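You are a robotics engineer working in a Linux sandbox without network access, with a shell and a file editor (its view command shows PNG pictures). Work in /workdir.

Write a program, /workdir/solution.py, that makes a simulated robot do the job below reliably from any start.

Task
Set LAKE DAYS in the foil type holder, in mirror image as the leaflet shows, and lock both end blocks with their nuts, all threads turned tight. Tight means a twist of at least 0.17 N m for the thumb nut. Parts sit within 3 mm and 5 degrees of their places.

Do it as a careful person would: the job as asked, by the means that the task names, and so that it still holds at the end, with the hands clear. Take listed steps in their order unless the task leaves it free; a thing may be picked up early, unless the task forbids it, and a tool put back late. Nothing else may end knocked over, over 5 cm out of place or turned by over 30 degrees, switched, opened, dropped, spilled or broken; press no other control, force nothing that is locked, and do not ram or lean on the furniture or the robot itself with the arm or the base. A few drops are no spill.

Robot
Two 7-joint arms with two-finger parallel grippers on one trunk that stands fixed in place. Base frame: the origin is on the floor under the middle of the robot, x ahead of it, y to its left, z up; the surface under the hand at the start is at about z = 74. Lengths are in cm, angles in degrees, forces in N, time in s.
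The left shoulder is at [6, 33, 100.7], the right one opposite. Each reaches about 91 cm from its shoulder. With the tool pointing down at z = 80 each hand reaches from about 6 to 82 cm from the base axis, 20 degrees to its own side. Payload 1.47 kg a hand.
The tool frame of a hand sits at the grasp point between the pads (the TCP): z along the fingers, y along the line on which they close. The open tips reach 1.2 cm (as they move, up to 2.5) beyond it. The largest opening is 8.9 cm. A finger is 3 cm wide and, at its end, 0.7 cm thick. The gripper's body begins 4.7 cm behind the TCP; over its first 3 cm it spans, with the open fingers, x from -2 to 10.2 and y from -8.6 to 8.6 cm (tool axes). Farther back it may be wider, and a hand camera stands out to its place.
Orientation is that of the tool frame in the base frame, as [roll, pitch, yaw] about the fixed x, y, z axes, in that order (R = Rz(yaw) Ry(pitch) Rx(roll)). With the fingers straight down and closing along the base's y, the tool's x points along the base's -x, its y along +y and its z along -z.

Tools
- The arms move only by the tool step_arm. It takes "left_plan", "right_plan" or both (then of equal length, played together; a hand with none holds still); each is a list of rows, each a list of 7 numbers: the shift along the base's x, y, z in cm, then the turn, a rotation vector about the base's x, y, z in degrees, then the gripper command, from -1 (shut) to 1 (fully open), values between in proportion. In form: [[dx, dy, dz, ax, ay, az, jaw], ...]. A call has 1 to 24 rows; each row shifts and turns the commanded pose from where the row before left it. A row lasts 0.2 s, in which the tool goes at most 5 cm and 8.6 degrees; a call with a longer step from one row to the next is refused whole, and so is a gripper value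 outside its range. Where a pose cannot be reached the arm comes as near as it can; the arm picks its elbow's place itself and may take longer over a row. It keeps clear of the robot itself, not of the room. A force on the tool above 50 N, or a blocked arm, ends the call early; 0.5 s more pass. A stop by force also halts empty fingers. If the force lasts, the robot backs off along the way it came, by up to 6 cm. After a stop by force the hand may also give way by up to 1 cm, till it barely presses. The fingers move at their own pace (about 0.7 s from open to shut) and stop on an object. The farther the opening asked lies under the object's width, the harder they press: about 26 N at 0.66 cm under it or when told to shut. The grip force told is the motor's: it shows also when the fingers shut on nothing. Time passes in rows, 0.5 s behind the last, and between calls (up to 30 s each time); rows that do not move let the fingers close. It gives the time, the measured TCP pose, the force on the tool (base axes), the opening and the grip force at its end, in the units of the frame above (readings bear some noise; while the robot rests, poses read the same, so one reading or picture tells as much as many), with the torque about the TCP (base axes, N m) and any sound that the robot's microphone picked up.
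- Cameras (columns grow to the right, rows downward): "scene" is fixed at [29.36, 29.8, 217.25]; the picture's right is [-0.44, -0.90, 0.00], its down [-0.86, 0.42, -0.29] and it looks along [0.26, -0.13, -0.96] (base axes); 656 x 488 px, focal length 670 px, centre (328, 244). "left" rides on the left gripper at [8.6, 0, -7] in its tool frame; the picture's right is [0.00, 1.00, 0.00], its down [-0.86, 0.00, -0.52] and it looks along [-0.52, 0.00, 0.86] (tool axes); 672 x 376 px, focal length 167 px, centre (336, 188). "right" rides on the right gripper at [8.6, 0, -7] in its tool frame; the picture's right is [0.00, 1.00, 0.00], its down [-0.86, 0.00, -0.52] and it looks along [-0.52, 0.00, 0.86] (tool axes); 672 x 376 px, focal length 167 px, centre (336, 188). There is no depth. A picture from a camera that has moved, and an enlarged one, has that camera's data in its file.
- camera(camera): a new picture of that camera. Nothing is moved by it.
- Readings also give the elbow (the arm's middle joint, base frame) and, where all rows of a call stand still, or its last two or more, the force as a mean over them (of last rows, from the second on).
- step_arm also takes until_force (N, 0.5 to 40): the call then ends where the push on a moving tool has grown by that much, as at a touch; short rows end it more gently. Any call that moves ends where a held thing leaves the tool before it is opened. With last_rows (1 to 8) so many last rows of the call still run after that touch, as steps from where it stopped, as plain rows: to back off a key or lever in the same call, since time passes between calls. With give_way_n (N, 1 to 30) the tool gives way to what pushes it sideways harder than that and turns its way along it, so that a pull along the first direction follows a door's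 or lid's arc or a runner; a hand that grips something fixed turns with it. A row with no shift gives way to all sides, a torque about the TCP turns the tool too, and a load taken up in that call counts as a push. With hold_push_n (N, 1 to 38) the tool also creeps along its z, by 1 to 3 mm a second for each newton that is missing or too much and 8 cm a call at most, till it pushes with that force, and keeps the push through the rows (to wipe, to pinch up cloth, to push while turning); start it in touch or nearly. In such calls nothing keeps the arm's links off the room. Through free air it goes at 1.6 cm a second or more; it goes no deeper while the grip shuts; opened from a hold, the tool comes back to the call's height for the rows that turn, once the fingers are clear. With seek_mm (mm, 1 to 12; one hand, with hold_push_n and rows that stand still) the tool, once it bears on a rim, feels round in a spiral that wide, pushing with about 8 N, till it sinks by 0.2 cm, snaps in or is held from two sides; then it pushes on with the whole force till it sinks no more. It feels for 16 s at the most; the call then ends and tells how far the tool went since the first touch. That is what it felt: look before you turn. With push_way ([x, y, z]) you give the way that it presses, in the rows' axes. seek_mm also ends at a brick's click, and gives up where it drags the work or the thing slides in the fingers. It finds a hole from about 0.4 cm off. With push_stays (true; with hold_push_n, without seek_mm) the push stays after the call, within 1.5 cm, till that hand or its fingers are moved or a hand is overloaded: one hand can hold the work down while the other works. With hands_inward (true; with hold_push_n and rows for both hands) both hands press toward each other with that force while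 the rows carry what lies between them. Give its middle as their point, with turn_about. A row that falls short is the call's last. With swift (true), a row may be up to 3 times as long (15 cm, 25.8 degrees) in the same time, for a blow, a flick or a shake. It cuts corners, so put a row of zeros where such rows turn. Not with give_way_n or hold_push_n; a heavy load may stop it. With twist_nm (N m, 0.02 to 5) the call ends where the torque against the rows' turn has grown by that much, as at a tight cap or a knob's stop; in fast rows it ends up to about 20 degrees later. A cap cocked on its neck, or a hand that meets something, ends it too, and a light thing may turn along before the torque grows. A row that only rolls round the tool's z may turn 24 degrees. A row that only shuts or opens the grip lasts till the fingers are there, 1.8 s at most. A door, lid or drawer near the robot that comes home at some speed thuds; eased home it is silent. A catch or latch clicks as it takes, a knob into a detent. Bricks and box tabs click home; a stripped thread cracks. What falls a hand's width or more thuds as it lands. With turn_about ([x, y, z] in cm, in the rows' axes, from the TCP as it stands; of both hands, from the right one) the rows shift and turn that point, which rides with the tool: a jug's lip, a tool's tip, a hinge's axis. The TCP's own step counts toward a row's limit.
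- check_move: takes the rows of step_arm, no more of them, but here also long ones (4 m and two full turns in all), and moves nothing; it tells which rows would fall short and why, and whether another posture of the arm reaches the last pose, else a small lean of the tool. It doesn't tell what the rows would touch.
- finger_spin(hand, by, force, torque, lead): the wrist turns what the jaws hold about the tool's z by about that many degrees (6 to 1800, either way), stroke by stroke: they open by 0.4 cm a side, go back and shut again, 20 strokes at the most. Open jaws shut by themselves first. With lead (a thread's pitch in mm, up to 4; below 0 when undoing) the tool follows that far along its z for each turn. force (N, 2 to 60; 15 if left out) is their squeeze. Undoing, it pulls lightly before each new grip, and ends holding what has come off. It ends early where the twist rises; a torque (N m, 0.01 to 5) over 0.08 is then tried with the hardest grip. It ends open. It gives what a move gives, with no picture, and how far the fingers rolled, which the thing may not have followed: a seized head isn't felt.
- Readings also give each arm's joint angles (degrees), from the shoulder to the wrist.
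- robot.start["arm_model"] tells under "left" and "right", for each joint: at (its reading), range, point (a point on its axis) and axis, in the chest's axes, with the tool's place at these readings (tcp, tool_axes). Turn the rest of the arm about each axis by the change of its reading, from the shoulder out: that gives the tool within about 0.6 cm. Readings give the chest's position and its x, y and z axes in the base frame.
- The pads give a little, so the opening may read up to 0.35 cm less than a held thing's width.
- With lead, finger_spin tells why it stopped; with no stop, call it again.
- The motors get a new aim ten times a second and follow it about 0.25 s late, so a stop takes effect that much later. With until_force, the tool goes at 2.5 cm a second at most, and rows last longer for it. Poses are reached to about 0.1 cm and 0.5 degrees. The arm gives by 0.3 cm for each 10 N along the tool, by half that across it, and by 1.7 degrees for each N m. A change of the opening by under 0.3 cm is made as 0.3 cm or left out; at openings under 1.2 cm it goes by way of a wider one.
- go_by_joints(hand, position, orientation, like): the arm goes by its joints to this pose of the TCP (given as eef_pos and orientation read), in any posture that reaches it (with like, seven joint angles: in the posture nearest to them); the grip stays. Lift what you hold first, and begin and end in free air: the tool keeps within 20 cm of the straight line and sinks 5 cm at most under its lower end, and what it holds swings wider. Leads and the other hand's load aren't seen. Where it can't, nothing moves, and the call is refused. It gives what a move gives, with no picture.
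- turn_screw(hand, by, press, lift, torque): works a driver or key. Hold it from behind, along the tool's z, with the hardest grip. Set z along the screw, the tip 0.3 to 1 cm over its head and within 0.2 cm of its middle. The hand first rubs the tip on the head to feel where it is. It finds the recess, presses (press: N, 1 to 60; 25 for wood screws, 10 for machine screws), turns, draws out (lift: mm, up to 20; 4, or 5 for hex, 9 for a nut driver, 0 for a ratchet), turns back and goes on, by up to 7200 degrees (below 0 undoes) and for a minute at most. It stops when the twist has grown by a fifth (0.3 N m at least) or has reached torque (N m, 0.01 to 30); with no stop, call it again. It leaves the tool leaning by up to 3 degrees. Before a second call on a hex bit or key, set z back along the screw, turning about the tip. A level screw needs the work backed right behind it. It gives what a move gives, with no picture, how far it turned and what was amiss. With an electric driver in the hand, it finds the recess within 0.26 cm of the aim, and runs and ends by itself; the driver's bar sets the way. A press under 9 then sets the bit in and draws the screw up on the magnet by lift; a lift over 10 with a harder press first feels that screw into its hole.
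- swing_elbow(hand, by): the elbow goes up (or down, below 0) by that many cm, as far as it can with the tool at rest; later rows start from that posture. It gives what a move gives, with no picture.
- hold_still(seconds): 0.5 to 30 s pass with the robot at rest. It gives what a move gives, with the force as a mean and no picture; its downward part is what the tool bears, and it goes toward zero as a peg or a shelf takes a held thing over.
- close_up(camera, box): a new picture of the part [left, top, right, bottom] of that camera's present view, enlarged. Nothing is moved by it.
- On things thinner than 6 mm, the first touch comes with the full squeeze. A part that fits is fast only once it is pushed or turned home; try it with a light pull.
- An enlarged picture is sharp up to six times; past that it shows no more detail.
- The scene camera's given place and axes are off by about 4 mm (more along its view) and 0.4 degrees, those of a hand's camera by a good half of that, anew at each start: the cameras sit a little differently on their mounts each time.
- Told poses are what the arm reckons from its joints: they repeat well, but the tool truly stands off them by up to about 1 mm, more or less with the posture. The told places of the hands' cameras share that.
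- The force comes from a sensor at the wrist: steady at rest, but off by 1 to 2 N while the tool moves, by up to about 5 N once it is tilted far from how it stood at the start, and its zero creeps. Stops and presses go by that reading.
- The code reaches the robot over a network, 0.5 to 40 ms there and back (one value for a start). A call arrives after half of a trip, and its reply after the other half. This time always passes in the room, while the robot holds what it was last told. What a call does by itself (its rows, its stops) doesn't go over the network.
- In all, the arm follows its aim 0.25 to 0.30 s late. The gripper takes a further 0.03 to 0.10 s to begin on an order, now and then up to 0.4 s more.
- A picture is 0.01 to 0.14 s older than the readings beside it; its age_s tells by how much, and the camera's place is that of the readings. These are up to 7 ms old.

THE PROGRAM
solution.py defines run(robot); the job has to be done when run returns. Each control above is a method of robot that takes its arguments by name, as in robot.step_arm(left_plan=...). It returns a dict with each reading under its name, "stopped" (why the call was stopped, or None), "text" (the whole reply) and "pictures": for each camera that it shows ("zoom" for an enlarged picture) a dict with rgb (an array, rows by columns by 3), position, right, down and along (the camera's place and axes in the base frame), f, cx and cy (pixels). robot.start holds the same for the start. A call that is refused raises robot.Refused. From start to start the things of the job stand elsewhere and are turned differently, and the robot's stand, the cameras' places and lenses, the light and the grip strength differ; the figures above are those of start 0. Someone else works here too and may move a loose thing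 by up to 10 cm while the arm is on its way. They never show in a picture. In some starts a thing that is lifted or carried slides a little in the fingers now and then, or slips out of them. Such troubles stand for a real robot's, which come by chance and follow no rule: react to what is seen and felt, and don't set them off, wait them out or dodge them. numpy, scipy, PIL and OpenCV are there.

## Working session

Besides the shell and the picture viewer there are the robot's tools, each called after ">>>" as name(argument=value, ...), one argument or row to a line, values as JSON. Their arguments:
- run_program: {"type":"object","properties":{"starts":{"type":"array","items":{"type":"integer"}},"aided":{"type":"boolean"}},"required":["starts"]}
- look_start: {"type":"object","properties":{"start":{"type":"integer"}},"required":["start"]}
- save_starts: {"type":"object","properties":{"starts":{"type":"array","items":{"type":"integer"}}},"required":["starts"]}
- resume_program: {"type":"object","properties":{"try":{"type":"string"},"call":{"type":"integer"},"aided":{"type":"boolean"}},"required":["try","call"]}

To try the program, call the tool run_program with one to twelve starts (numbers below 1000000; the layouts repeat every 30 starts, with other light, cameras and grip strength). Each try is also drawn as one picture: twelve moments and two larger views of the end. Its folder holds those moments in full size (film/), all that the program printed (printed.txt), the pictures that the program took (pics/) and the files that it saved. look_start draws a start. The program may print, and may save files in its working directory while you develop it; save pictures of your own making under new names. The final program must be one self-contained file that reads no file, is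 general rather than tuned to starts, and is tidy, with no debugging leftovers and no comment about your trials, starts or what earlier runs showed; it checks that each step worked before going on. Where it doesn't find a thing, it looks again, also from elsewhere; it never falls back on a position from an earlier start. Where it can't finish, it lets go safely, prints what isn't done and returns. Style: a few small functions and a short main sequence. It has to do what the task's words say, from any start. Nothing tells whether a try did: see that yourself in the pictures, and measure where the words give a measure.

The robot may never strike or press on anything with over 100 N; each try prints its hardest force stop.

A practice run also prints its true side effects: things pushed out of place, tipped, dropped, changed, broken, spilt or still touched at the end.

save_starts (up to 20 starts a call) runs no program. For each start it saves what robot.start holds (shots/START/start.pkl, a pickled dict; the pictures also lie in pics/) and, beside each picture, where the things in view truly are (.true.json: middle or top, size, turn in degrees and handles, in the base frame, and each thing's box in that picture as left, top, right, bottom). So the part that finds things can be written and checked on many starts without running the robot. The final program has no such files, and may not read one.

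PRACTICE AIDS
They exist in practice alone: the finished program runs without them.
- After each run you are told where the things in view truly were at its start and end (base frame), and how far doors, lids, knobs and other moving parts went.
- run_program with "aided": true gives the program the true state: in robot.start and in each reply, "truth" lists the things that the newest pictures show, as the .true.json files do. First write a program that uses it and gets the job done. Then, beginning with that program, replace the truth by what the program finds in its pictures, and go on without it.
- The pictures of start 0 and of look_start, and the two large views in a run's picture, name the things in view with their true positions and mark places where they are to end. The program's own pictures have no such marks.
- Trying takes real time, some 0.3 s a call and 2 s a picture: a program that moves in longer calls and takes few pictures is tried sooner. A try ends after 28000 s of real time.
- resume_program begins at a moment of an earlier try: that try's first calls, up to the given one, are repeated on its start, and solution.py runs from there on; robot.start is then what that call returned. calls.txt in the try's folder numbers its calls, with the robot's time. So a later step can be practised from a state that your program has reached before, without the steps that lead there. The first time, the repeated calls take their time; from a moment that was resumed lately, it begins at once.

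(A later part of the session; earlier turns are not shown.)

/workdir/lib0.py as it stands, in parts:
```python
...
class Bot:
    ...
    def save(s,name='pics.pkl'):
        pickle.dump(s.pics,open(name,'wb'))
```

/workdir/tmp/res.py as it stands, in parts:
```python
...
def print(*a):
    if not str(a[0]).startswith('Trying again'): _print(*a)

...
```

>>> run_program(
  starts=[94,95,96,97,98,99,100,101,102,103,105,106],
  aided=false,
)

```text
start 94: the program ran to its end; ended at 1000 s after 391 calls; force stops 0; side effects: none; picture: runs/032_start94/film.png
truly, at the start (base frame, cm): letter l type middle [68.1, 27.3, 76.4], turned -105.0 degrees; letter a type middle [46.9, -19.0, 75.2], turned -32.0 degrees; letter k type middle [76.0, 40.0, 76.4], turned 5.0 degrees; letter e type middle [53.5, -17.4, 76.4], turned 68.0 degrees; word space middle [54.5, -24.8, 76.6], turned -9.0 degrees; letter d type middle [77.1, 34.5, 76.4], turned 31.0 degrees; letter a type middle [63.9, 26.4, 76.8], turned 32.0 degrees; letter y type middle [46.8, -26.9, 75.2], turned -87.0 degrees; letter s type middle [75.5, -40.3, 76.4], turned -167.0 degrees; end block middle [72.5, -33.4, 76.5], turned -90.0 degrees; end block middle [72.5, 32.6, 76.5], turned -90.0 degrees; thumb nut middle [66.6, -43.7, 75.8], turned -124.0 degrees; thumb nut middle [77.0, 18.0, 75.8], turned -16.0 degrees; letter n type middle [55.8, 26.0, 76.8], turned -90.0 degrees; letter f type middle [62.2, 20.2, 76.8], turned -90.0 degrees; type holder middle [65.2, -1.5, 77.0], turned -90.0 degrees
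truly, at the end (base frame, cm): letter l type middle [60.0, -9.6, 78.0], turned -90.0 degrees; letter a type middle [60.0, -7.7, 78.0], turned -90.0 degrees; letter k type middle [60.0, -5.5, 78.0], turned -90.0 degrees; letter e type middle [60.0, -3.6, 78.0], turned -90.0 degrees; word space middle [60.0, -2.1, 77.8], turned 90.0 degrees; letter d type middle [60.0, -0.3, 78.0], turned -90.0 degrees; letter a type middle [60.0, 1.9, 78.0], turned -90.0 degrees; letter y type middle [60.0, 4.2, 78.0], turned -90.0 degrees; letter s type middle [60.0, 6.3, 78.0], turned -90.0 degrees; end block middle [59.9, -12.9, 77.3], turned -90.0 degrees; end block middle [60.0, 9.9, 77.3], turned 90.0 degrees; thumb nut middle [60.0, -13.9, 78.4], turned -124.0 degrees; thumb nut middle [60.0, 11.0, 78.4], turned -31.0 degrees; letter r type middle [55.8, -34.8, 76.8], turned -90.0 degrees; letter n type middle [55.8, 26.0, 76.8], turned -90.0 degrees
LAKE DAYS is set and both nuts are tight.

start 95: the program ran to its end; ended at 950 s after 401 calls; force stops 0; side effects: none; picture: runs/032_start95/film.png
truly, at the start (base frame, cm): letter l type middle [56.3, 27.2, 76.8], turned 61.0 degrees; letter a type middle [74.7, -31.6, 76.4], turned -75.0 degrees; letter k type middle [50.6, 32.7, 76.4], turned 68.0 degrees; letter e type middle [50.6, -16.4, 76.4], turned -123.0 degrees; word space middle [58.8, -26.8, 76.6], turned -21.0 degrees; letter d type middle [51.9, 1.0, 76.4], turned 43.0 degrees; letter a type middle [45.9, 6.2, 75.2], turned 128.0 degrees; letter y type middle [59.9, -45.7, 76.4], turned -107.0 degrees; letter s type middle [47.2, -35.9, 75.2], turned 135.0 degrees; end block middle [72.5, -38.4, 76.5], turned -90.0 degrees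; end block middle [72.5, 27.6, 76.5], turned -90.0 degrees; thumb nut middle [54.4, -45.3, 75.8], turned -21.0 degrees; thumb nut middle [77.3, -1.0, 75.8], turned 83.0 degrees; letter r type middle [55.8, -39.8, 76.8], turned -90.0 degrees; letter n type middle [55.8, 21.0, 76.8], turned -90.0 degrees; letter f type middle [62.2, 15.2, 76.8], turned -90.0 degrees
truly, at the end (base frame, cm): letter l type middle [60.0, -14.6, 78.0], turned -90.0 degrees; letter a type middle [60.0, -12.6, 78.0], turned -90.0 degrees; letter k type middle [60.0, -10.4, 78.0], turned -90.0 degrees; letter e type middle [60.0, -8.5, 78.0], turned -90.0 degrees; word space middle [59.9, -7.0, 77.8], turned 90.0 degrees; letter d type middle [60.0, -5.3, 78.0], turned -90.0 degrees; letter a type middle [60.0, -3.0, 78.0], turned -90.0 degrees; letter y type middle [60.0, -0.7, 78.0], turned -90.0 degrees; letter s type middle [60.0, 1.4, 78.0], turned -90.0 degrees; end block middle [60.0, -17.9, 77.3], turned -90.0 degrees; end block middle [59.9, 4.9, 77.3], turned 90.0 degrees; thumb nut middle [60.0, -18.9, 78.4], turned -111.0 degrees; thumb nut middle [60.0, 6.0, 78.4], turned -128.0 degrees; letter r type middle [55.8, -39.8, 76.8], turned -90.0 degrees; letter n type middle [55.8, 21.0, 76.8], turned -90.0 degrees
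LAKE DAYS is set and both nuts are tight.

start 96: the program ran to its end; ended at 965 s after 434 calls; force stops 0; side effects: none; picture: runs/032_start96/film.png
truly, at the start (base frame, cm): letter l type middle [68.6, 45.4, 76.4], turned -91.0 degrees; letter a type middle [61.8, -35.9, 76.4], turned 149.0 degrees; letter k type middle [52.3, 43.2, 76.4], turned 12.0 degrees; letter e type middle [76.5, -26.9, 76.4], turned 39.0 degrees; word space middle [72.5, -35.8, 76.2], turned -35.0 degrees; letter d type middle [46.4, 32.1, 75.2], turned 94.0 degrees; letter a type middle [69.9, 26.5, 76.4], turned 10.0 degrees; letter y type middle [46.2, -25.2, 75.2], turned 147.0 degrees; letter s type middle [68.2, -27.9, 76.4], turned 159.0 degrees; end block middle [72.5, -28.4, 76.5], turned -90.0 degrees; end block middle [72.5, 37.6, 76.5], turned -90.0 degrees; thumb nut middle [43.9, 6.0, 74.6], turned 126.0 degrees; thumb nut middle [59.0, 44.0, 75.8], turned -120.0 degrees; type holder middle [65.1, 3.5, 77.0], turned -90.0 degrees; letter r type middle [55.8, -29.8, 76.8], turned -90.0 degrees; letter n type middle [55.8, 31.0, 76.8], turned -90.0 degrees
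truly, at the end (base frame, cm): letter l type middle [60.0, -4.6, 78.0], turned -90.0 degrees; letter a type middle [60.0, -2.7, 78.0], turned -90.0 degrees; letter k type middle [60.0, -0.5, 78.0], turned -90.0 degrees; letter e type middle [60.0, 1.4, 78.0], turned -90.0 degrees; word space middle [60.0, 2.9, 77.8], turned 91.0 degrees; letter d type middle [59.9, 4.7, 78.0], turned -90.0 degrees; letter a type middle [60.0, 6.9, 78.0], turned -90.0 degrees; letter y type middle [60.0, 9.2, 78.0], turned -90.0 degrees; letter s type middle [60.0, 11.3, 78.0], turned -90.0 degrees; end block middle [60.0, -7.9, 77.3], turned -90.0 degrees; end block middle [60.0, 14.8, 77.3], turned 90.0 degrees; thumb nut middle [60.0, -9.0, 78.4], turned 84.0 degrees; thumb nut middle [60.0, 15.9, 78.4], turned -139.0 degrees; letter n type middle [55.8, 31.0, 76.8], turned -90.0 degrees; letter r type middle [55.8, -29.8, 76.8], turned -90.0 degrees; letter f type middle [62.2, 25.2, 76.8], turned -90.0 degrees
Trying again: the right hand was stopped on its way: stopped in row 8 (right hand): the held thing left the tool; the commanded pose is now the measured one.
LAKE DAYS is set and both nuts are tight.

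start 97: the program ran to its end; ended at 1268 s after 522 calls; force stops 0; side effects: none; picture: runs/032_start97/film.png
truly, at the start (base frame, cm): letter l type middle [56.9, 33.8, 74.8], turned -118.0 degrees; letter a type middle [46.5, -17.5, 75.2], turned 85.0 degrees; letter k type middle [61.4, 15.9, 76.8], turned -50.0 degrees; letter e type middle [69.9, -37.7, 76.4], turned 11.0 degrees; word space middle [49.7, -38.3, 76.2], turned 164.0 degrees; letter d type middle [69.5, 6.0, 76.4], turned -98.0 degrees; letter a type middle [75.9, 9.8, 76.4], turned 120.0 degrees; letter y type middle [60.0, -36.6, 76.8], turned -169.0 degrees; letter s type middle [76.8, -31.7, 76.4], turned -60.0 degrees; end block middle [72.5, -43.4, 76.5], turned -90.0 degrees; end block middle [72.5, 22.6, 76.5], turned -90.0 degrees; thumb nut middle [40.6, -21.8, 74.6], turned -114.0 degrees; thumb nut middle [67.3, 30.1, 75.8], turned -5.0 degrees; letter n type middle [55.8, 16.0, 76.8], turned -90.0 degrees; letter f type middle [62.2, 10.2, 76.8], turned -90.0 degrees; type holder middle [65.2, -11.5, 77.0], turned -90.0 degrees
truly, at the end (base frame, cm): letter l type middle [60.0, -19.6, 78.0], turned -90.0 degrees; letter a type middle [60.0, -8.0, 78.0], turned -90.0 degrees; letter k type middle [60.0, -15.5, 78.0], turned -90.0 degrees; letter e type middle [60.0, -13.6, 78.0], turned -90.0 degrees; word space middle [60.0, -12.1, 77.8], turned -90.0 degrees; letter d type middle [60.0, -10.3, 78.0], turned -90.0 degrees; letter a type middle [60.0, -17.7, 78.0], turned -90.0 degrees; letter y type middle [60.0, -5.7, 78.0], turned -90.0 degrees; letter s type middle [60.0, -3.6, 78.0], turned -90.0 degrees; end block middle [60.0,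 -22.9, 77.3], turned -90.0 degrees; end block middle [60.0, -0.1, 77.3], turned 90.0 degrees; thumb nut middle [60.0, -23.9, 78.4], turned -136.0 degrees; thumb nut middle [60.0, 1.0, 78.4], turned -37.0 degrees; letter r type middle [55.8, -44.8, 76.8], turned -90.0 degrees
Trying again: the fingers did not shut squarely on an end block.
LAKE DAYS is set and both nuts are tight.

start 98: the program ran to its end; ended at 1429 s after 528 calls; force stops 0; side effects: none; picture: runs/032_start98/film.png
truly, at the start (base frame, cm): letter l type middle [63.6, 38.7, 76.4], turned -120.0 degrees; letter a type middle [47.5, -27.0, 75.8], turned 128.0 degrees; letter k type middle [68.2, 23.7, 76.4], turned 59.0 degrees; letter e type middle [64.6, -25.2, 76.8], turned 143.0 degrees; word space middle [51.9, -4.7, 76.2], turned -165.0 degrees; letter d type middle [50.7, 37.2, 76.4], turned -144.0 degrees; letter a type middle [49.3, 26.9, 76.4], turned -81.0 degrees; letter y type middle [67.9, -42.5, 76.4], turned -31.0 degrees; letter s type middle [75.1, -41.1, 76.4], turned -176.0 degrees; end block middle [72.5, -33.4, 76.5], turned -90.0 degrees; end block middle [72.5, 32.6, 76.5], turned -90.0 degrees; thumb nut middle [48.2, -15.7, 75.3], turned 32.0 degrees; thumb nut middle [72.2, 39.9, 75.8], turned 70.0 degrees; type holder middle [65.2, -1.5, 77.0], turned -90.0 degrees; letter r type middle [55.8, -34.8, 76.8], turned -90.0 degrees
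truly, at the end (base frame, cm): letter l type middle [60.0, -9.6, 78.0], turned -90.0 degrees; letter a type middle [60.0, -7.6, 78.0], turned -90.0 degrees; letter k type middle [60.0, -5.4, 78.0], turned -90.0 degrees; letter e type middle [60.0, -3.5, 78.0], turned -90.0 degrees; word space middle [60.0, -2.0, 77.8], turned 90.0 degrees; letter d type middle [60.0, -0.3, 78.0], turned -90.0 degrees; letter a type middle [60.0, 1.9, 78.0], turned -90.0 degrees; letter y type middle [60.0, 4.2, 78.0], turned -90.0 degrees; letter s type middle [60.0, 6.3, 78.0], turned -90.0 degrees; end block middle [60.0, -12.9, 77.3], turned -90.0 degrees; end block middle [60.0, 9.8, 77.3], turned 90.0 degrees; thumb nut middle [60.0, -14.0, 78.4], turned 81.0 degrees; thumb nut middle [60.0, 10.9, 78.4], turned 51.0 degrees; letter r type middle [55.8, -34.8, 76.8], turned -90.0 degrees; letter n type middle [55.8, 26.0, 76.8], turned -90.0 degrees
Trying again: the type E is not to be seen.
LAKE DAYS is set and both nuts are tight.

start 99: the program ran to its end; ended at 1102 s after 488 calls; force stops 0; side effects: none; picture: runs/032_start99/film.png
truly, at the start (base frame, cm): letter l type middle [77.0, 3.3, 76.4], turned 81.0 degrees; letter a type middle [46.7, -24.3, 75.2], turned -6.0 degrees; letter k type middle [50.4, 3.2, 76.4], turned -109.0 degrees; letter e type middle [57.9, -27.1, 76.8], turned -143.0 degrees; word space middle [76.3, -14.7, 76.2], turned 43.0 degrees; letter d type middle [46.3, 20.1, 75.1], turned 125.0 degrees; letter a type middle [61.1, 37.7, 76.4], turned 159.0 degrees; letter y type middle [68.4, -23.5, 76.4], turned 140.0 degrees; letter s type middle [49.6, -30.2, 76.4], turned -87.0 degrees; end block middle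 [72.5, -33.4, 76.5], turned -90.0 degrees; end block middle [72.5, 32.6, 76.5], turned -90.0 degrees; thumb nut middle [61.9, -43.6, 75.8], turned -46.0 degrees; thumb nut middle [76.1, 23.3, 75.8], turned -155.0 degrees; letter n type middle [55.8, 26.0, 76.8], turned -90.0 degrees; letter f type middle [62.2, 20.2, 76.8], turned -90.0 degrees; letter r type middle [55.8, -34.8, 76.8], turned -90.0 degrees
truly, at the end (base frame, cm): letter l type middle [60.0, -9.6, 78.0], turned -90.0 degrees; letter a type middle [60.0, -7.6, 78.0], turned -90.0 degrees; letter k type middle [60.0, -5.4, 78.0], turned -90.0 degrees; letter e type middle [60.0, -3.5, 78.0], turned -91.0 degrees; word space middle [60.0, -2.0, 77.8], turned 90.0 degrees; letter d type middle [60.0, -0.3, 78.0], turned -90.0 degrees; letter a type middle [60.0, 1.9, 78.0], turned -90.0 degrees; letter y type middle [60.0, 4.3, 78.0], turned -90.0 degrees; letter s type middle [60.0, 6.4, 78.0], turned -90.0 degrees; end block middle [60.0, -12.9, 77.3], turned -90.0 degrees; end block middle [60.0, 9.9, 77.3], turned 90.0 degrees; thumb nut middle [60.0, -13.9, 78.4], turned -45.0 degrees; thumb nut middle [60.0, 11.0, 78.4], turned -174.0 degrees; letter r type middle [55.8, -34.8, 76.8], turned -90.0 degrees; letter n type middle [55.8, 26.0, 76.8], turned -90.0 degrees
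Trying again: the fingers did not shut squarely on the word space.
LAKE DAYS is set and both nuts are tight.

start 100: the program ran to its end; ended at 1401 s after 533 calls; force stops 0; side effects: none; picture: runs/032_start100/film.png
truly, at the start (base frame, cm): letter l type middle [52.9, 10.5, 76.4], turned 173.0 degrees; letter a type middle [46.6, -13.0, 75.1], turned 169.0 degrees; letter k type middle [68.8, 41.0, 76.4], turned 97.0 degrees; letter e type middle [66.4, -44.1, 76.4], turned -158.0 degrees; word space middle [53.4, -14.1, 76.2], turned -29.0 degrees; letter d type middle [71.8, 22.0, 76.4], turned 115.0 degrees; letter a type middle [56.2, 39.7, 76.4], turned -48.0 degrees; letter y type middle [50.2, -18.2, 76.4], turned -98.0 degrees; letter s type middle [60.5, -41.4, 76.4], turned 76.0 degrees; end block middle [72.5, -33.4, 76.5], turned -90.0 degrees; end block middle [72.5, 32.6, 76.5], turned -90.0 degrees; thumb nut middle [50.4, -2.4, 75.8], turned 66.0 degrees; thumb nut middle [47.2, 14.5, 75.1], turned -90.0 degrees; letter r type middle [55.8, -34.8, 76.8], turned -90.0 degrees; letter n type middle [55.8, 26.0, 76.8], turned -90.0 degrees; letter f type middle [62.2, 20.2, 76.8], turned -90.0 degrees
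truly, at the end (base frame, cm): letter l type middle [60.0, -9.6, 78.0], turned -90.0 degrees; letter a type middle [60.0, -7.7, 78.0], turned -90.0 degrees; letter k type middle [60.0, -5.4, 78.0], turned -90.0 degrees; letter e type middle [60.0, -3.5, 78.0], turned -90.0 degrees; word space middle [60.0, -2.0, 77.8], turned -90.0 degrees; letter d type middle [60.0, -0.3, 78.0], turned -90.0 degrees; letter a type middle [60.0, 1.9, 78.0], turned -90.0 degrees; letter y type middle [60.0, 4.2, 78.0], turned -90.0 degrees; letter s type middle [60.0, 6.4, 78.0], turned -90.0 degrees; end block middle [60.0, -12.9, 77.3], turned -90.0 degrees; end block middle [60.0, 9.8, 77.3], turned 90.0 degrees; thumb nut middle [60.0, -13.9, 78.4], turned 35.0 degrees; thumb nut middle [60.0, 11.0, 78.4], turned 4.0 degrees; letter r type middle [55.8, -34.8, 76.8], turned -90.0 degrees; letter n type middle [55.8, 26.0, 76.8], turned -90.0 degrees
truly, parts that move: pick-up locker 13 door turns from 0 (shut) to 100 (open) degrees: 0 at the start, 0 to 0 on the way, 0 at the end; pick-up locker 17 door turns from 0 (shut) to 100 (open) degrees: 0 at the start, 0 to 0 on the way, 0 at the end
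Trying again: the word space is not to be seen.
LAKE DAYS is set and both nuts are tight.

start 101: the program ran to its end; ended at 1199 s after 487 calls; force stops 0; side effects: none; picture: runs/032_start101/film.png
truly, at the start (base frame, cm): letter l type middle [51.8, 28.1, 75.2], turned -87.0 degrees; letter a type middle [51.4, 10.8, 75.1], turned -7.0 degrees; letter k type middle [58.3, 38.3, 76.4], turned 103.0 degrees; letter e type middle [64.7, -42.8, 76.4], turned -24.0 degrees; word space middle [75.2, -22.3, 76.2], turned 104.0 degrees; letter d type middle [71.2, 44.1, 75.1], turned 174.0 degrees; letter a type middle [58.5, 20.7, 76.8], turned -180.0 degrees; letter y type middle [68.3, -31.0, 76.8], turned 20.0 degrees; letter s type middle [69.2, -36.1, 76.8], turned 66.0 degrees; end block middle [77.5, -33.4, 76.5], turned -90.0 degrees; end block middle [77.5, 32.6, 76.5], turned -90.0 degrees; thumb nut middle [54.5, -5.7, 75.8], turned 172.0 degrees; thumb nut middle [73.2, 30.9, 75.8], turned -6.0 degrees; letter n type middle [60.8, 26.0, 76.8], turned -90.0 degrees; letter f type middle [67.2, 20.2, 76.8], turned -90.0 degrees; type holder middle [70.2, -1.5, 77.0], turned -90.0 degrees
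truly, at the end (base frame, cm): letter l type middle [65.0, -9.6, 78.0], turned -90.0 degrees; letter a type middle [65.0, -7.6, 78.0], turned -90.0 degrees; letter k type middle [65.0, -5.5, 78.0], turned -90.0 degrees; letter e type middle [65.0, -3.6, 78.0], turned -90.0 degrees; word space middle [65.0, -2.1, 77.8], turned -90.0 degrees; letter d type middle [65.0, -0.3, 78.0], turned -90.0 degrees; letter a type middle [64.9, 2.0, 78.0], turned -90.0 degrees; letter y type middle [65.0, 4.3, 78.0], turned -90.0 degrees; letter s type middle [65.0, 6.4, 78.0], turned -90.0 degrees; end block middle [65.0, -12.9, 77.3], turned -90.0 degrees; end block middle [65.0, 9.8, 77.3], turned 90.0 degrees; thumb nut middle [65.0, -13.9, 78.4], turned 142.0 degrees; thumb nut middle [65.0, 11.0, 78.4], turned -32.0 degrees; letter r type middle [60.8, -34.8, 76.8], turned -90.0 degrees; letter n type middle [60.8, 26.0, 76.8], turned -90.0 degrees
LAKE DAYS is set and both nuts are tight.

start 102: the program ran to its end; ended at 1020 s after 464 calls; force stops 0; side effects: none; picture: runs/032_start102/film.png
truly, at the start (base frame, cm): letter l type middle [52.9, 0.7, 76.4], turned -52.0 degrees; letter a type middle [53.5, -8.9, 76.4], turned 83.0 degrees; letter k type middle [69.8, 21.8, 76.4], turned 39.0 degrees; letter e type middle [73.9, -27.5, 76.4], turned -178.0 degrees; word space middle [77.8, -32.1, 76.2], turned -34.0 degrees; letter d type middle [47.1, 14.8, 75.2], turned -82.0 degrees; letter a type middle [57.7, 21.7, 76.8], turned 107.0 degrees; letter y type middle [49.1, -16.4, 76.4], turned 124.0 degrees; letter s type middle [75.0, -42.5, 76.4], turned -109.0 degrees; end block middle [72.5, -33.4, 76.5], turned -90.0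 degrees; end block middle [72.5, 32.6, 76.5], turned -90.0 degrees; thumb nut middle [74.1, -20.6, 75.8], turned -80.0 degrees; thumb nut middle [40.9, 19.8, 74.6], turned -10.0 degrees; letter n type middle [55.8, 26.0, 76.8], turned -90.0 degrees; letter f type middle [62.2, 20.2, 76.8], turned -90.0 degrees; letter r type middle [55.8, -34.8, 76.8], turned -90.0 degrees
truly, at the end (base frame, cm): letter l type middle [60.0, -9.5, 78.0], turned -90.0 degrees; letter a type middle [60.0, -7.6, 78.0], turned -90.0 degrees; letter k type middle [60.0, -5.4, 78.0], turned -90.0 degrees; letter e type middle [60.0, -3.5, 78.0], turned -90.0 degrees; word space middle [60.0, -2.1, 77.8], turned 90.0 degrees; letter d type middle [60.0, -0.3, 78.0], turned -90.0 degrees; letter a type middle [60.0, 1.9, 78.0], turned -90.0 degrees; letter y type middle [60.0, 4.2, 78.0], turned -90.0 degrees; letter s type middle [60.0, 6.4, 78.0], turned -90.0 degrees; end block middle [60.1, -12.8, 77.3], turned -90.0 degrees; end block middle [60.0, 9.8, 77.3], turned 90.0 degrees; thumb nut middle [60.0, -13.9, 78.4], turned -97.0 degrees; thumb nut middle [60.0, 11.0, 78.4], turned -30.0 degrees; letter r type middle [55.8, -34.8, 76.8], turned -90.0 degrees; letter n type middle [55.8, 26.0, 76.8], turned -90.0 degrees
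Trying again: an end block sits too badly in the fingers to be set.
LAKE DAYS is set and both nuts are tight.

start 103: the program ran to its end; ended at 1608 s after 775 calls; force stops 0; side effects: none; picture: runs/032_start103/film.png
truly, at the start (base frame, cm): letter l type middle [64.7, 44.8, 76.4], turned -135.0 degrees; letter a type middle [78.2, -16.4, 76.4], turned 94.0 degrees; letter k type middle [75.8, 43.8, 76.4], turned 36.0 degrees; letter e type middle [70.1, -35.9, 76.4], turned -32.0 degrees; word space middle [71.3, -21.6, 76.2], turned -128.0 degrees; letter d type middle [51.5, 42.5, 76.4], turned 30.0 degrees; letter a type middle [57.1, 43.3, 76.4], turned 64.0 degrees; letter y type middle [63.7, -22.8, 76.8], turned -113.0 degrees; letter s type middle [46.4, -6.8, 74.9], turned -180.0 degrees; end block middle [72.5, -28.4, 76.5], turned -90.0 degrees; end block middle [72.5, 37.6, 76.5], turned -90.0 degrees; thumb nut middle [76.9, -3.0, 75.8], turned -174.0 degrees; thumb nut middle [70.3, 45.6, 75.8], turned -122.0 degrees; letter r type middle [55.8, -29.8, 76.8], turned -90.0 degrees
truly, at the end (base frame, cm): letter l type middle [60.0, -4.6, 78.0], turned -90.0 degrees; letter a type middle [60.0, -2.7, 78.0], turned -90.0 degrees; letter k type middle [60.0, -0.5, 78.0], turned -90.0 degrees; letter e type middle [60.0, 1.4, 78.0], turned -90.0 degrees; word space middle [60.0, 2.9, 77.8], turned -90.0 degrees; letter d type middle [60.0, 4.7, 78.0], turned -90.0 degrees; letter a type middle [60.0, 6.9, 78.0], turned -90.0 degrees; letter y type middle [60.0, 9.2, 78.0], turned -90.0 degrees; letter s type middle [60.0, 11.3, 78.0], turned -90.0 degrees; end block middle [60.0, -7.9, 77.3], turned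 -90.0 degrees; end block middle [60.0, 14.9, 77.3], turned 90.0 degrees; thumb nut middle [60.0, -9.0, 78.4], turned 62.0 degrees; thumb nut middle [60.0, 15.9, 78.4], turned -140.0 degrees; letter n type middle [55.8, 31.0, 76.8], turned -90.0 degrees; letter r type middle [55.8, -29.8, 76.8], turned -90.0 degrees; letter f type middle [62.2, 25.2, 76.8], turned -90.0 degrees
Trying again: the right hand was stopped on its way: stopped in row 20 (right hand): the held thing left the tool; the commanded pose is now the measured one.
Trying again: the type A is not in the fingers as it should be.
Trying again: the type K is not in the fingers as it should be.
Trying again: the right hand was stopped on its way: stopped in row 9 (right hand): the held thing left the tool; the commanded pose is now the measured one.
Trying again: the left hand was stopped on its way: stopped in row 13 (left hand): the held thing left the tool; the commanded pose is now the measured one.
Trying again: the left hand was stopped on its way: stopped in row 5 (left hand): the held thing left the tool; the commanded pose is now the measured one.
LAKE DAYS is set and both nuts are tight.

start 105: the program ran to its end; ended at 1232 s after 510 calls; force stops 0; side effects: none; picture: runs/032_start105/film.png
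truly, at the start (base frame, cm): letter l type middle [75.1, 8.0, 76.4], turned 82.0 degrees; letter a type middle [75.4, -49.2, 76.4], turned -54.0 degrees; letter k type middle [64.6, 27.4, 76.4], turned 176.0 degrees; letter e type middle [49.5, -28.3, 76.4], turned 62.0 degrees; word space middle [69.0, -29.5, 76.2], turned -107.0 degrees; letter d type middle [52.2, 1.4, 76.4], turned -133.0 degrees; letter a type middle [52.5, 28.0, 76.4], turned -68.0 degrees; letter y type middle [53.7, -50.3, 76.7], turned 1.0 degrees; letter s type middle [68.1, -49.3, 76.4], turned 61.0 degrees; end block middle [72.5, -43.4, 76.5], turned -90.0 degrees; end block middle [72.5, 22.6, 76.5], turned -90.0 degrees; thumb nut middle [77.5, -42.5, 75.8], turned -4.0 degrees; thumb nut middle [76.5, 15.4, 75.8], turned 40.0 degrees; letter n type middle [55.8, 16.0, 76.8], turned -90.0 degrees; type holder middle [65.2, -11.5, 77.0], turned -90.0 degrees; letter f type middle [62.2, 10.2, 76.8], turned -90.0 degrees
truly, at the end (base frame, cm): letter l type middle [60.0, -19.5, 78.0], turned -90.0 degrees; letter a type middle [60.0, -17.6, 78.0], turned -90.0 degrees; letter k type middle [60.0, -15.4, 78.0], turned -90.0 degrees; letter e type middle [60.0, -13.5, 78.0], turned -90.0 degrees; word space middle [60.0, -12.0, 77.8], turned -90.0 degrees; letter d type middle [60.0, -10.3, 78.0], turned -90.0 degrees; letter a type middle [60.0, -8.1, 78.0], turned -90.0 degrees; letter y type middle [60.0, -5.8, 78.0], turned -90.0 degrees; letter s type middle [60.0, -3.7, 78.0], turned -90.0 degrees; end block middle [60.0, -22.8, 77.3], turned -90.0 degrees; end block middle [60.0, -0.1, 77.3], turned 90.0 degrees; thumb nut middle [60.0, -23.9, 78.4], turned -3.0 degrees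; thumb nut middle [60.0, 1.0, 78.4], turned 9.0 degrees; letter r type middle [55.8, -44.8, 76.8], turned -90.0 degrees
Trying again: the right hand was stopped on its way: stopped in row 8 (right hand): the held thing left the tool; the commanded pose is now the measured one.
Trying again: the left hand was stopped on its way: stopped in row 13 (left hand): the held thing left the tool; the commanded pose is now the measured one.
LAKE DAYS is set and both nuts are tight.

start 106: the program ran to its end; ended at 1198 s after 530 calls; force stops 0; side effects: none; picture: runs/032_start106/film.png
truly, at the start (base frame, cm): letter l type middle [54.4, 29.4, 76.4], turned -93.0 degrees; letter a type middle [76.9, -14.8, 76.4], turned -123.0 degrees; letter k type middle [78.2, -2.2, 76.4], turned -169.0 degrees; letter e type middle [60.9, -52.6, 76.4], turned -173.0 degrees; word space middle [75.9, -28.7, 76.2], turned 44.0 degrees; letter d type middle [49.6, 8.1, 76.4], turned 22.0 degrees; letter a type middle [49.8, 21.0, 76.4], turned 158.0 degrees; letter y type middle [71.4, -52.6, 76.4], turned -118.0 degrees; letter s type middle [53.5, -34.8, 76.8], turned 167.0 degrees; end block middle [72.5, -43.4, 76.5], turned -90.0 degrees; end block middle [72.5, 22.6, 76.5], turned -90.0 degrees; thumb nut middle [70.3, -37.3, 75.8], turned -176.0 degrees; thumb nut middle [77.2, 24.2, 75.8], turned 112.0 degrees; letter n type middle [55.8, 16.0, 76.8], turned -90.0 degrees; letter r type middle [55.8, -44.8, 76.8], turned -90.0 degrees; letter f type middle [62.2, 10.2, 76.8], turned -90.0 degrees
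truly, at the end (base frame, cm): letter l type middle [59.9, -19.6, 78.0], turned -90.0 degrees; letter a type middle [59.9, -17.6, 78.0], turned -90.0 degrees; letter k type middle [60.0, -15.5, 78.0], turned -90.0 degrees; letter e type middle [60.0, -13.6, 78.0], turned -90.0 degrees; word space middle [60.0, -12.1, 77.8], turned 90.0 degrees; letter d type middle [60.0, -10.2, 78.0], turned -90.0 degrees; letter a type middle [60.0, -8.0, 78.0], turned -90.0 degrees; letter y type middle [60.0, -5.7, 78.0], turned -90.0 degrees; letter s type middle [60.0, -3.6, 78.0], turned -90.0 degrees; end block middle [60.0, -22.9, 77.3], turned -90.0 degrees; end block middle [60.0, -0.1, 77.3], turned 90.0 degrees; thumb nut middle [60.0, -24.0, 78.4], turned 179.0 degrees; thumb nut middle [60.0, 0.9, 78.4], turned 79.0 degrees; letter r type middle [55.8, -44.8, 76.8], turned -90.0 degrees
Trying again: the type L is not where it was.
Trying again: the left hand was stopped on its way: stopped in row 4 (left hand): the held thing left the tool; the commanded pose is now the measured one.
LAKE DAYS is set and both nuts are tight.
```

```bash
cd /workdir
cmp solution.py runs/032_start94/solution.py && echo "solution.py is the one that ran"
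python3 - <<'E'
import numpy as np
want=np.array([-8.05,-6.09,-3.90,-1.96,-0.45,1.26,3.50,5.83,7.96,-11.4,11.4,-12.45,12.45])
R={94:(-1.5,[-9.6,-7.7,-5.5,-3.6,-2.1,-0.3,1.9,4.2,6.3,-12.9,9.9,-13.9,11.0]),
95:(-6.5,[-14.6,-12.6,-10.4,-8.5,-7.0,-5.3,-3.0,-0.7,1.4,-17.9,4.9,-18.9,6.0]),
96:(3.5,[-4.6,-2.7,-0.5,1.4,2.9,4.7,6.9,9.2,11.3,-7.9,14.8,-9.0,15.9]),
97:(-11.5,[-19.6,-17.7,-15.5,-13.6,-12.1,-10.3,-8.0,-5.7,-3.6,-22.9,-0.1,-23.9,1.0]),
98:(-1.5,[-9.6,-7.6,-5.4,-3.5,-2.0,-0.3,1.9,4.2,6.3,-12.9,9.8,-14.0,10.9]),
99:(-1.5,[-9.6,-7.6,-5.4,-3.5,-2.0,-0.3,1.9,4.3,6.4,-12.9,9.9,-13.9,11.0]),
100:(-1.5,[-9.6,-7.7,-5.4,-3.5,-2.0,-0.3,1.9,4.2,6.4,-12.9,9.8,-13.9,11.0]),
101:(-1.5,[-9.6,-7.6,-5.5,-3.6,-2.1,-0.3,2.0,4.3,6.4,-12.9,9.8,-13.9,11.0]),
102:(-1.5,[-9.5,-7.6,-5.4,-3.5,-2.1,-0.3,1.9,4.2,6.4,-12.8,9.8,-13.9,11.0]),
103:(3.5,[-4.6,-2.7,-0.5,1.4,2.9,4.7,6.9,9.2,11.3,-7.9,14.9,-9.0,15.9]),
105:(-11.5,[-19.5,-17.6,-15.4,-13.5,-12.0,-10.3,-8.1,-5.8,-3.7,-22.8,-0.1,-23.9,1.0]),
106:(-11.5,[-19.6,-17.6,-15.5,-13.6,-12.1,-10.2,-8.0,-5.7,-3.6,-22.9,-0.1,-24.0,0.9])}
for k,(h,y) in R.items(): print(k,'largest error along the row',np.abs(np.array(y)-h-0.02-want).max().round(2))
E
cat runs/032_start*/printed.txt | sed 's/stopped in row [0-9]* //' | sort | uniq -c | sort -rn | cut -c1-170
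python3 - <<'E'
from PIL import Image
import glob
print(Image.open('/workdir/runs/032_start94/film.png').size, sorted(glob.glob('/workdir/runs/032_start94/film/*')))
for s in (94,95,96,97,98,99,100,101,102,103,105,106):
    f=sorted(glob.glob(f'/workdir/runs/032_start{s}/pics/*_zoom.png'),key=lambda p:int(p.split('/')[-1].split('_')[0]))[-3:]
    print(s,[(p.split('/')[-1],Image.open(p).size) for p in f])
E
```

```text
solution.py is the one that ran
94 largest error along the row 0.18
95 largest error along the row 0.08
96 largest error along the row 0.18
97 largest error along the row 0.17
98 largest error along the row 0.18
99 largest error along the row 0.12
100 largest error along the row 0.15
101 largest error along the row 0.17
102 largest error along the row 0.17
103 largest error along the row 0.18
105 largest error along the row 0.18
106 largest error along the row 0.17
     12 LAKE DAYS is set and both nuts are tight.
      4 Trying again: the right hand was stopped on its way: (right hand): the held thing left the tool; the commanded pose is now the measured one.
      4 Trying again: the left hand was stopped on its way: (left hand): the held thing left the tool; the commanded pose is now the measured one.
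      1 Trying again: the word space is not to be seen.
      1 Trying again: the type L is not where it was.
      1 Trying again: the type K is not in the fingers as it should be.
      1 Trying again: the type E is not to be seen.
      1 Trying again: the type A is not in the fingers as it should be.
      1 Trying again: the fingers did not shut squarely on the word space.
      1 Trying again: the fingers did not shut squarely on an end block.
      1 Trying again: an end block sits too badly in the fingers to be set.
(1280, 1000) ['/workdir/runs/032_start94/film/00_0s.png', '/workdir/runs/032_start94/film/01_22s.png', '/workdir/runs/032_start94/film/02_46s.png', '/workdir/runs/032_start94/film/03_89s.png', '/workdir/runs/032_start94/film/04_117s.png', '/workdir/runs/032_start94/film/05_148s.png', '/workdir/runs/032_start94/film/06_199s.png', '/workdir/runs/032_start94/film/07_415s.png', '/workdir/runs/032_start94/film/08_516s.png', '/workdir/runs/032_start94/film/09_638s.png', '/workdir/runs/032_start94/film/10_789s.png', '/workdir/runs/032_start94/film/11_1000s.png']
94 [('432_zoom.png', (672, 376)), ('433_zoom.png', (672, 376)), ('434_zoom.png', (672, 376))]
95 [('443_zoom.png', (672, 376)), ('444_zoom.png', (672, 376)), ('445_zoom.png', (672, 376))]
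96 [('477_zoom.png', (672, 376)), ('478_zoom.png', (672, 376)), ('479_zoom.png', (672, 376))]
97 [('569_zoom.png', (672, 376)), ('570_zoom.png', (672, 376)), ('571_zoom.png', (672, 376))]
98 [('576_zoom.png', (672, 376)), ('577_zoom.png', (672, 376)), ('578_zoom.png', (672, 376))]
99 [('532_zoom.png', (672, 376)), ('533_zoom.png', (672, 376)), ('534_zoom.png', (672, 376))]
100 [('578_zoom.png', (672, 376)), ('579_zoom.png', (672, 376)), ('580_zoom.png', (672, 376))]
101 [('533_zoom.png', (672, 376)), ('534_zoom.png', (672, 376)), ('535_zoom.png', (672, 376))]
102 [('507_zoom.png', (672, 376)), ('508_zoom.png', (672, 376)), ('509_zoom.png', (672, 376))]
103 [('830_zoom.png', (672, 376)), ('831_zoom.png', (672, 376)), ('832_zoom.png', (672, 376))]
105 [('555_zoom.png', (672, 376)), ('556_zoom.png', (672, 376)), ('557_zoom.png', (672, 376))]
106 [('576_zoom.png', (672, 376)), ('577_zoom.png', (672, 376)), ('578_zoom.png', (672, 376))]
```

View /workdir/runs/032_start103/film.png

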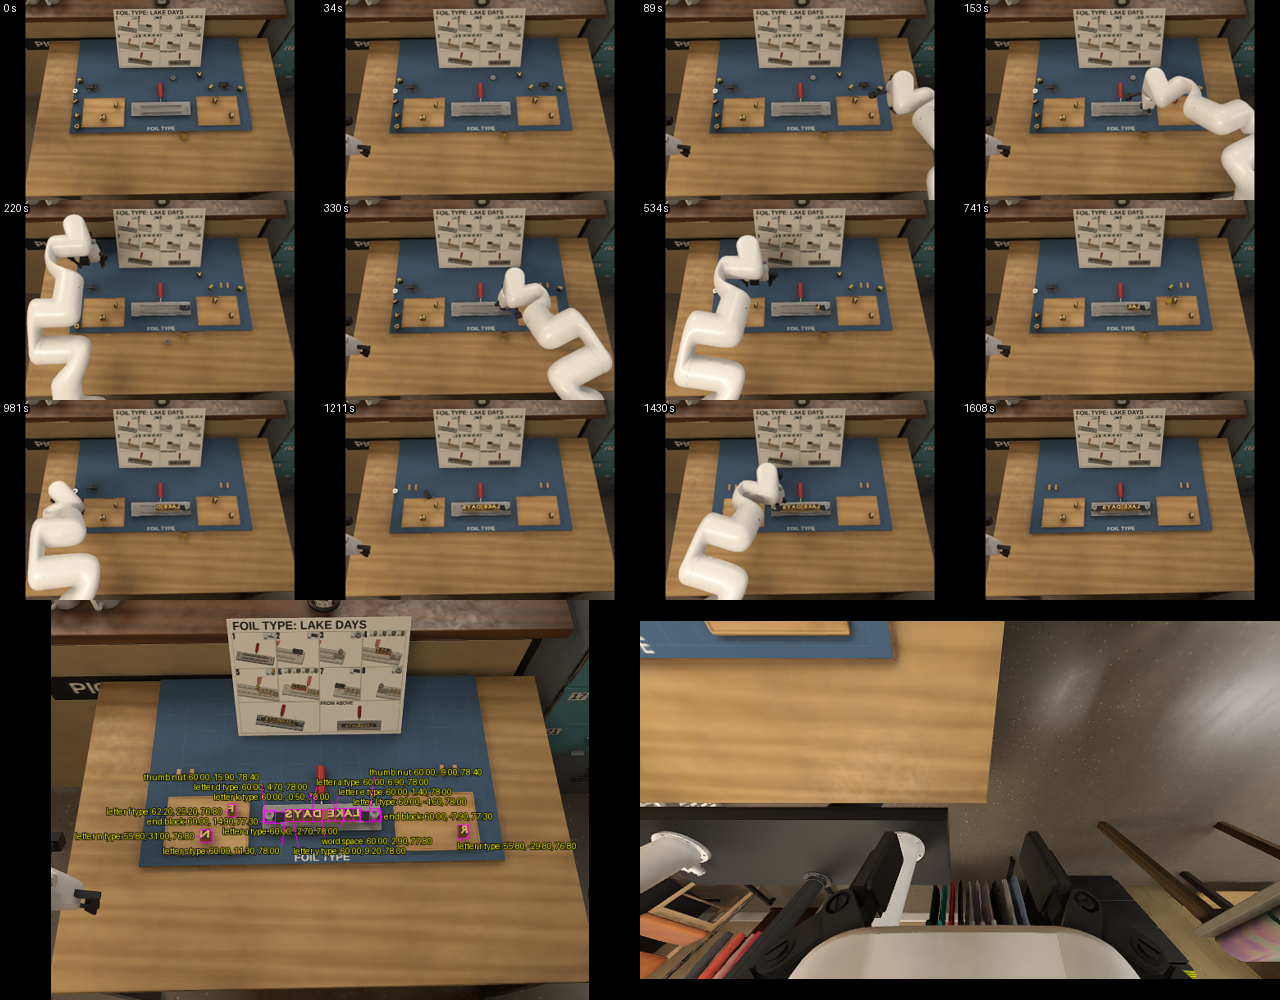

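```bash
cd /workdir; python3 - <<'E'
from PIL import Image, ImageDraw
import glob
S=(94,95,96,97,98,99,100,101,102,103,105,106)
W,H=336,188
sheet=Image.new('RGB',(W*6+20,H*6))
for i,s in enumerate(S):
    f=sorted(glob.glob(f'runs/032_start{s}/pics/*_zoom.png'),key=lambda p:int(p.split('/')[-1].split('_')[0]))[-3:]
    for j,p in enumerate(f):
        sheet.paste(Image.open(p).resize((W,H),Image.LANCZOS),((i%2)*(3*W+20)+j*W,(i//2)*H))
    ImageDraw.Draw(sheet).text(((i%2)*(3*W+20)+3,(i//2)*H+3),str(s),fill=(255,255,0))
sheet.save('tmp/ends_032.png')
E
grep -n "#" solution.py | head -40; grep -nE "open\(|pickle|truth|note\(" solution.py | head
```

```text
18:# ---------------------------------------------------------------- the things of the job
23:# The raised, mirrored letters as seen on the types' faces: polygons in tenths of a millimetre.
46:# Boxes in the holder's frame, as x0, x1, y0, y1, top; later ones lie on earlier ones.
56:# ---------------------------------------------------------------- geometry
221:# ---------------------------------------------------------------- the arms
425:# ---------------------------------------------------------------- pictures
676:# ---------------------------------------------------------------- finding the holder
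732:# ---------------------------------------------------------------- looking
827:# ---------------------------------------------------------------- finding loose things
879:# ---------------------------------------------------------------- telling the pieces apart
1144:# ---------------------------------------------------------------- keeping track of the pieces
1313:# ---------------------------------------------------------------- choosing grasps
1423:# ---------------------------------------------------------------- handling the pieces
1682:# ---------------------------------------------------------------- the job
```

View /workdir/tmp/ends_032.png

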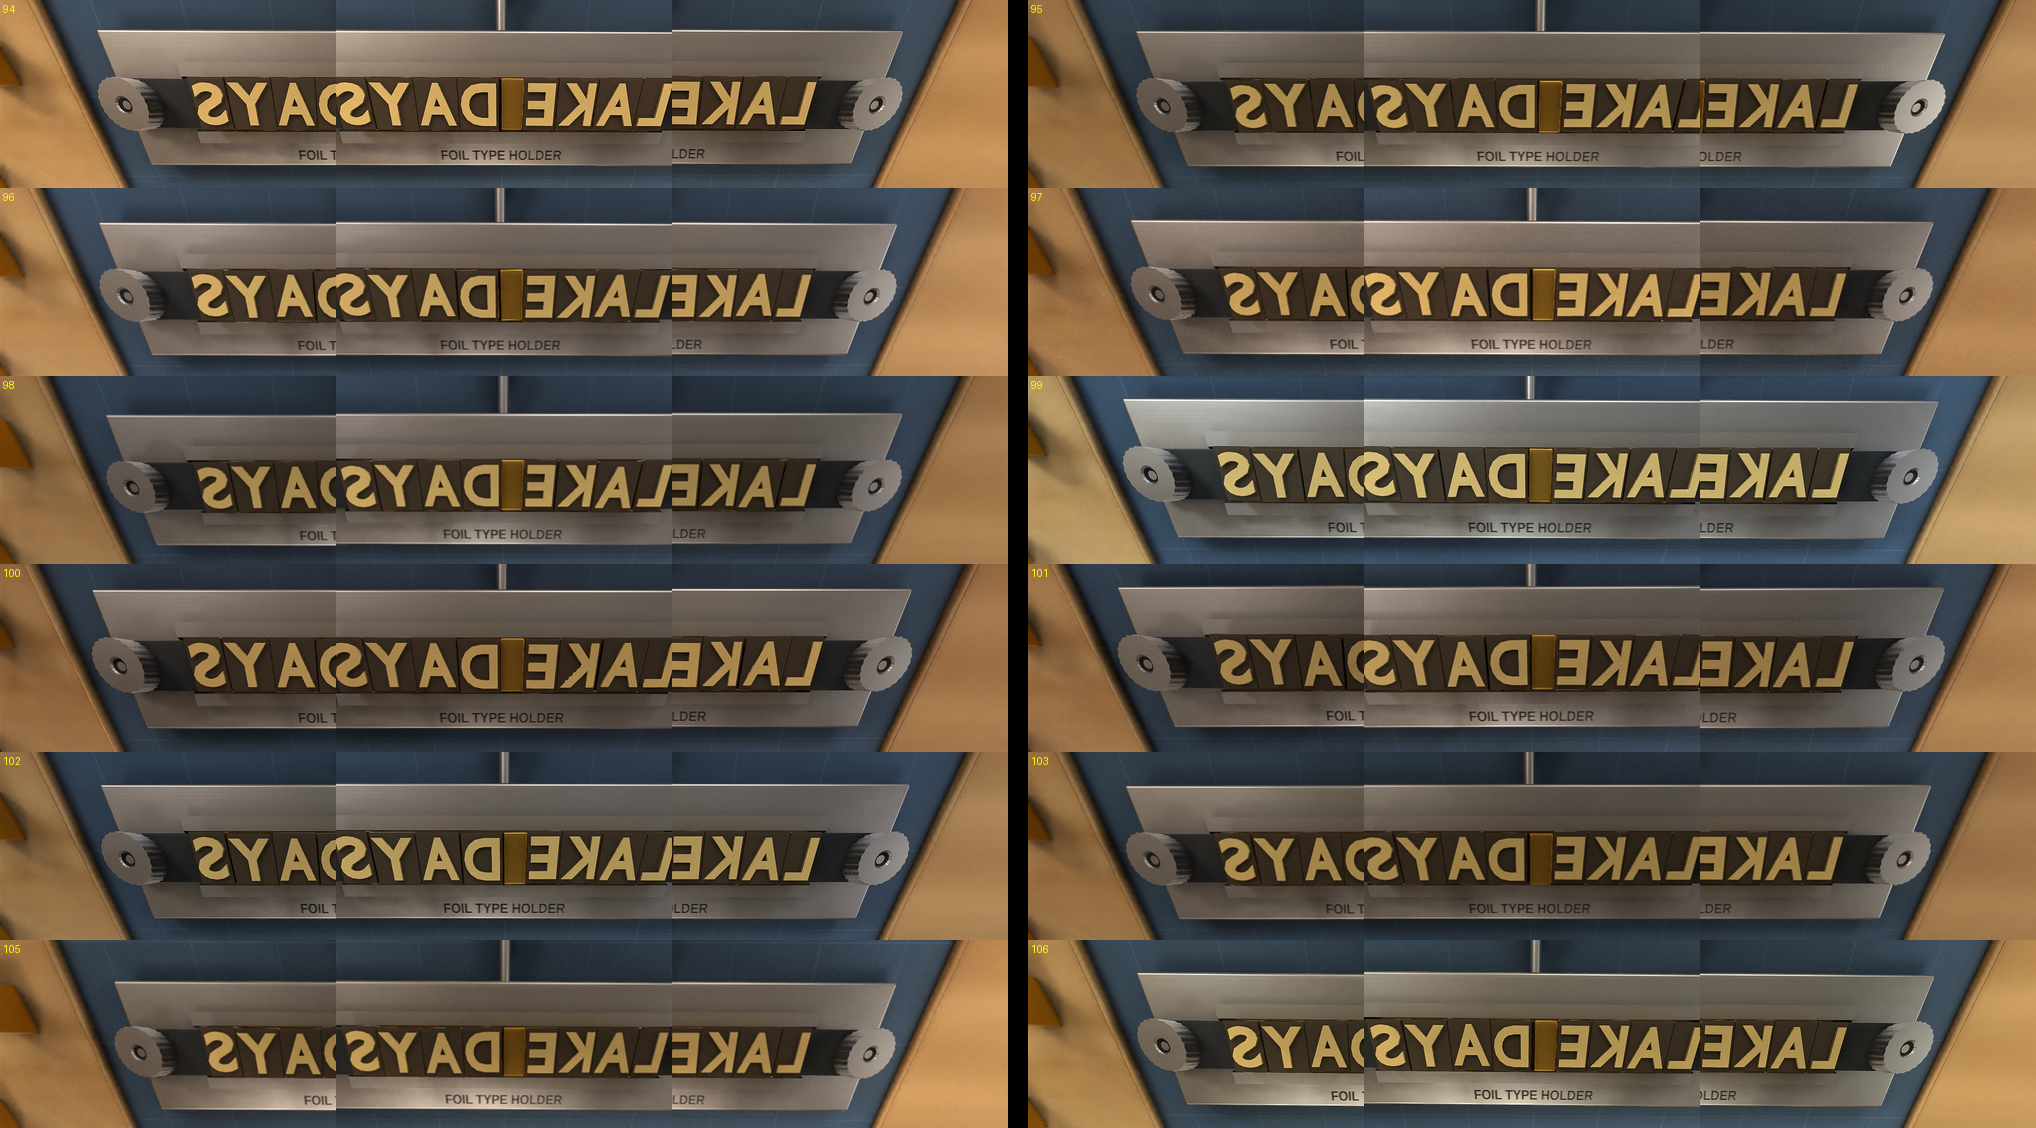

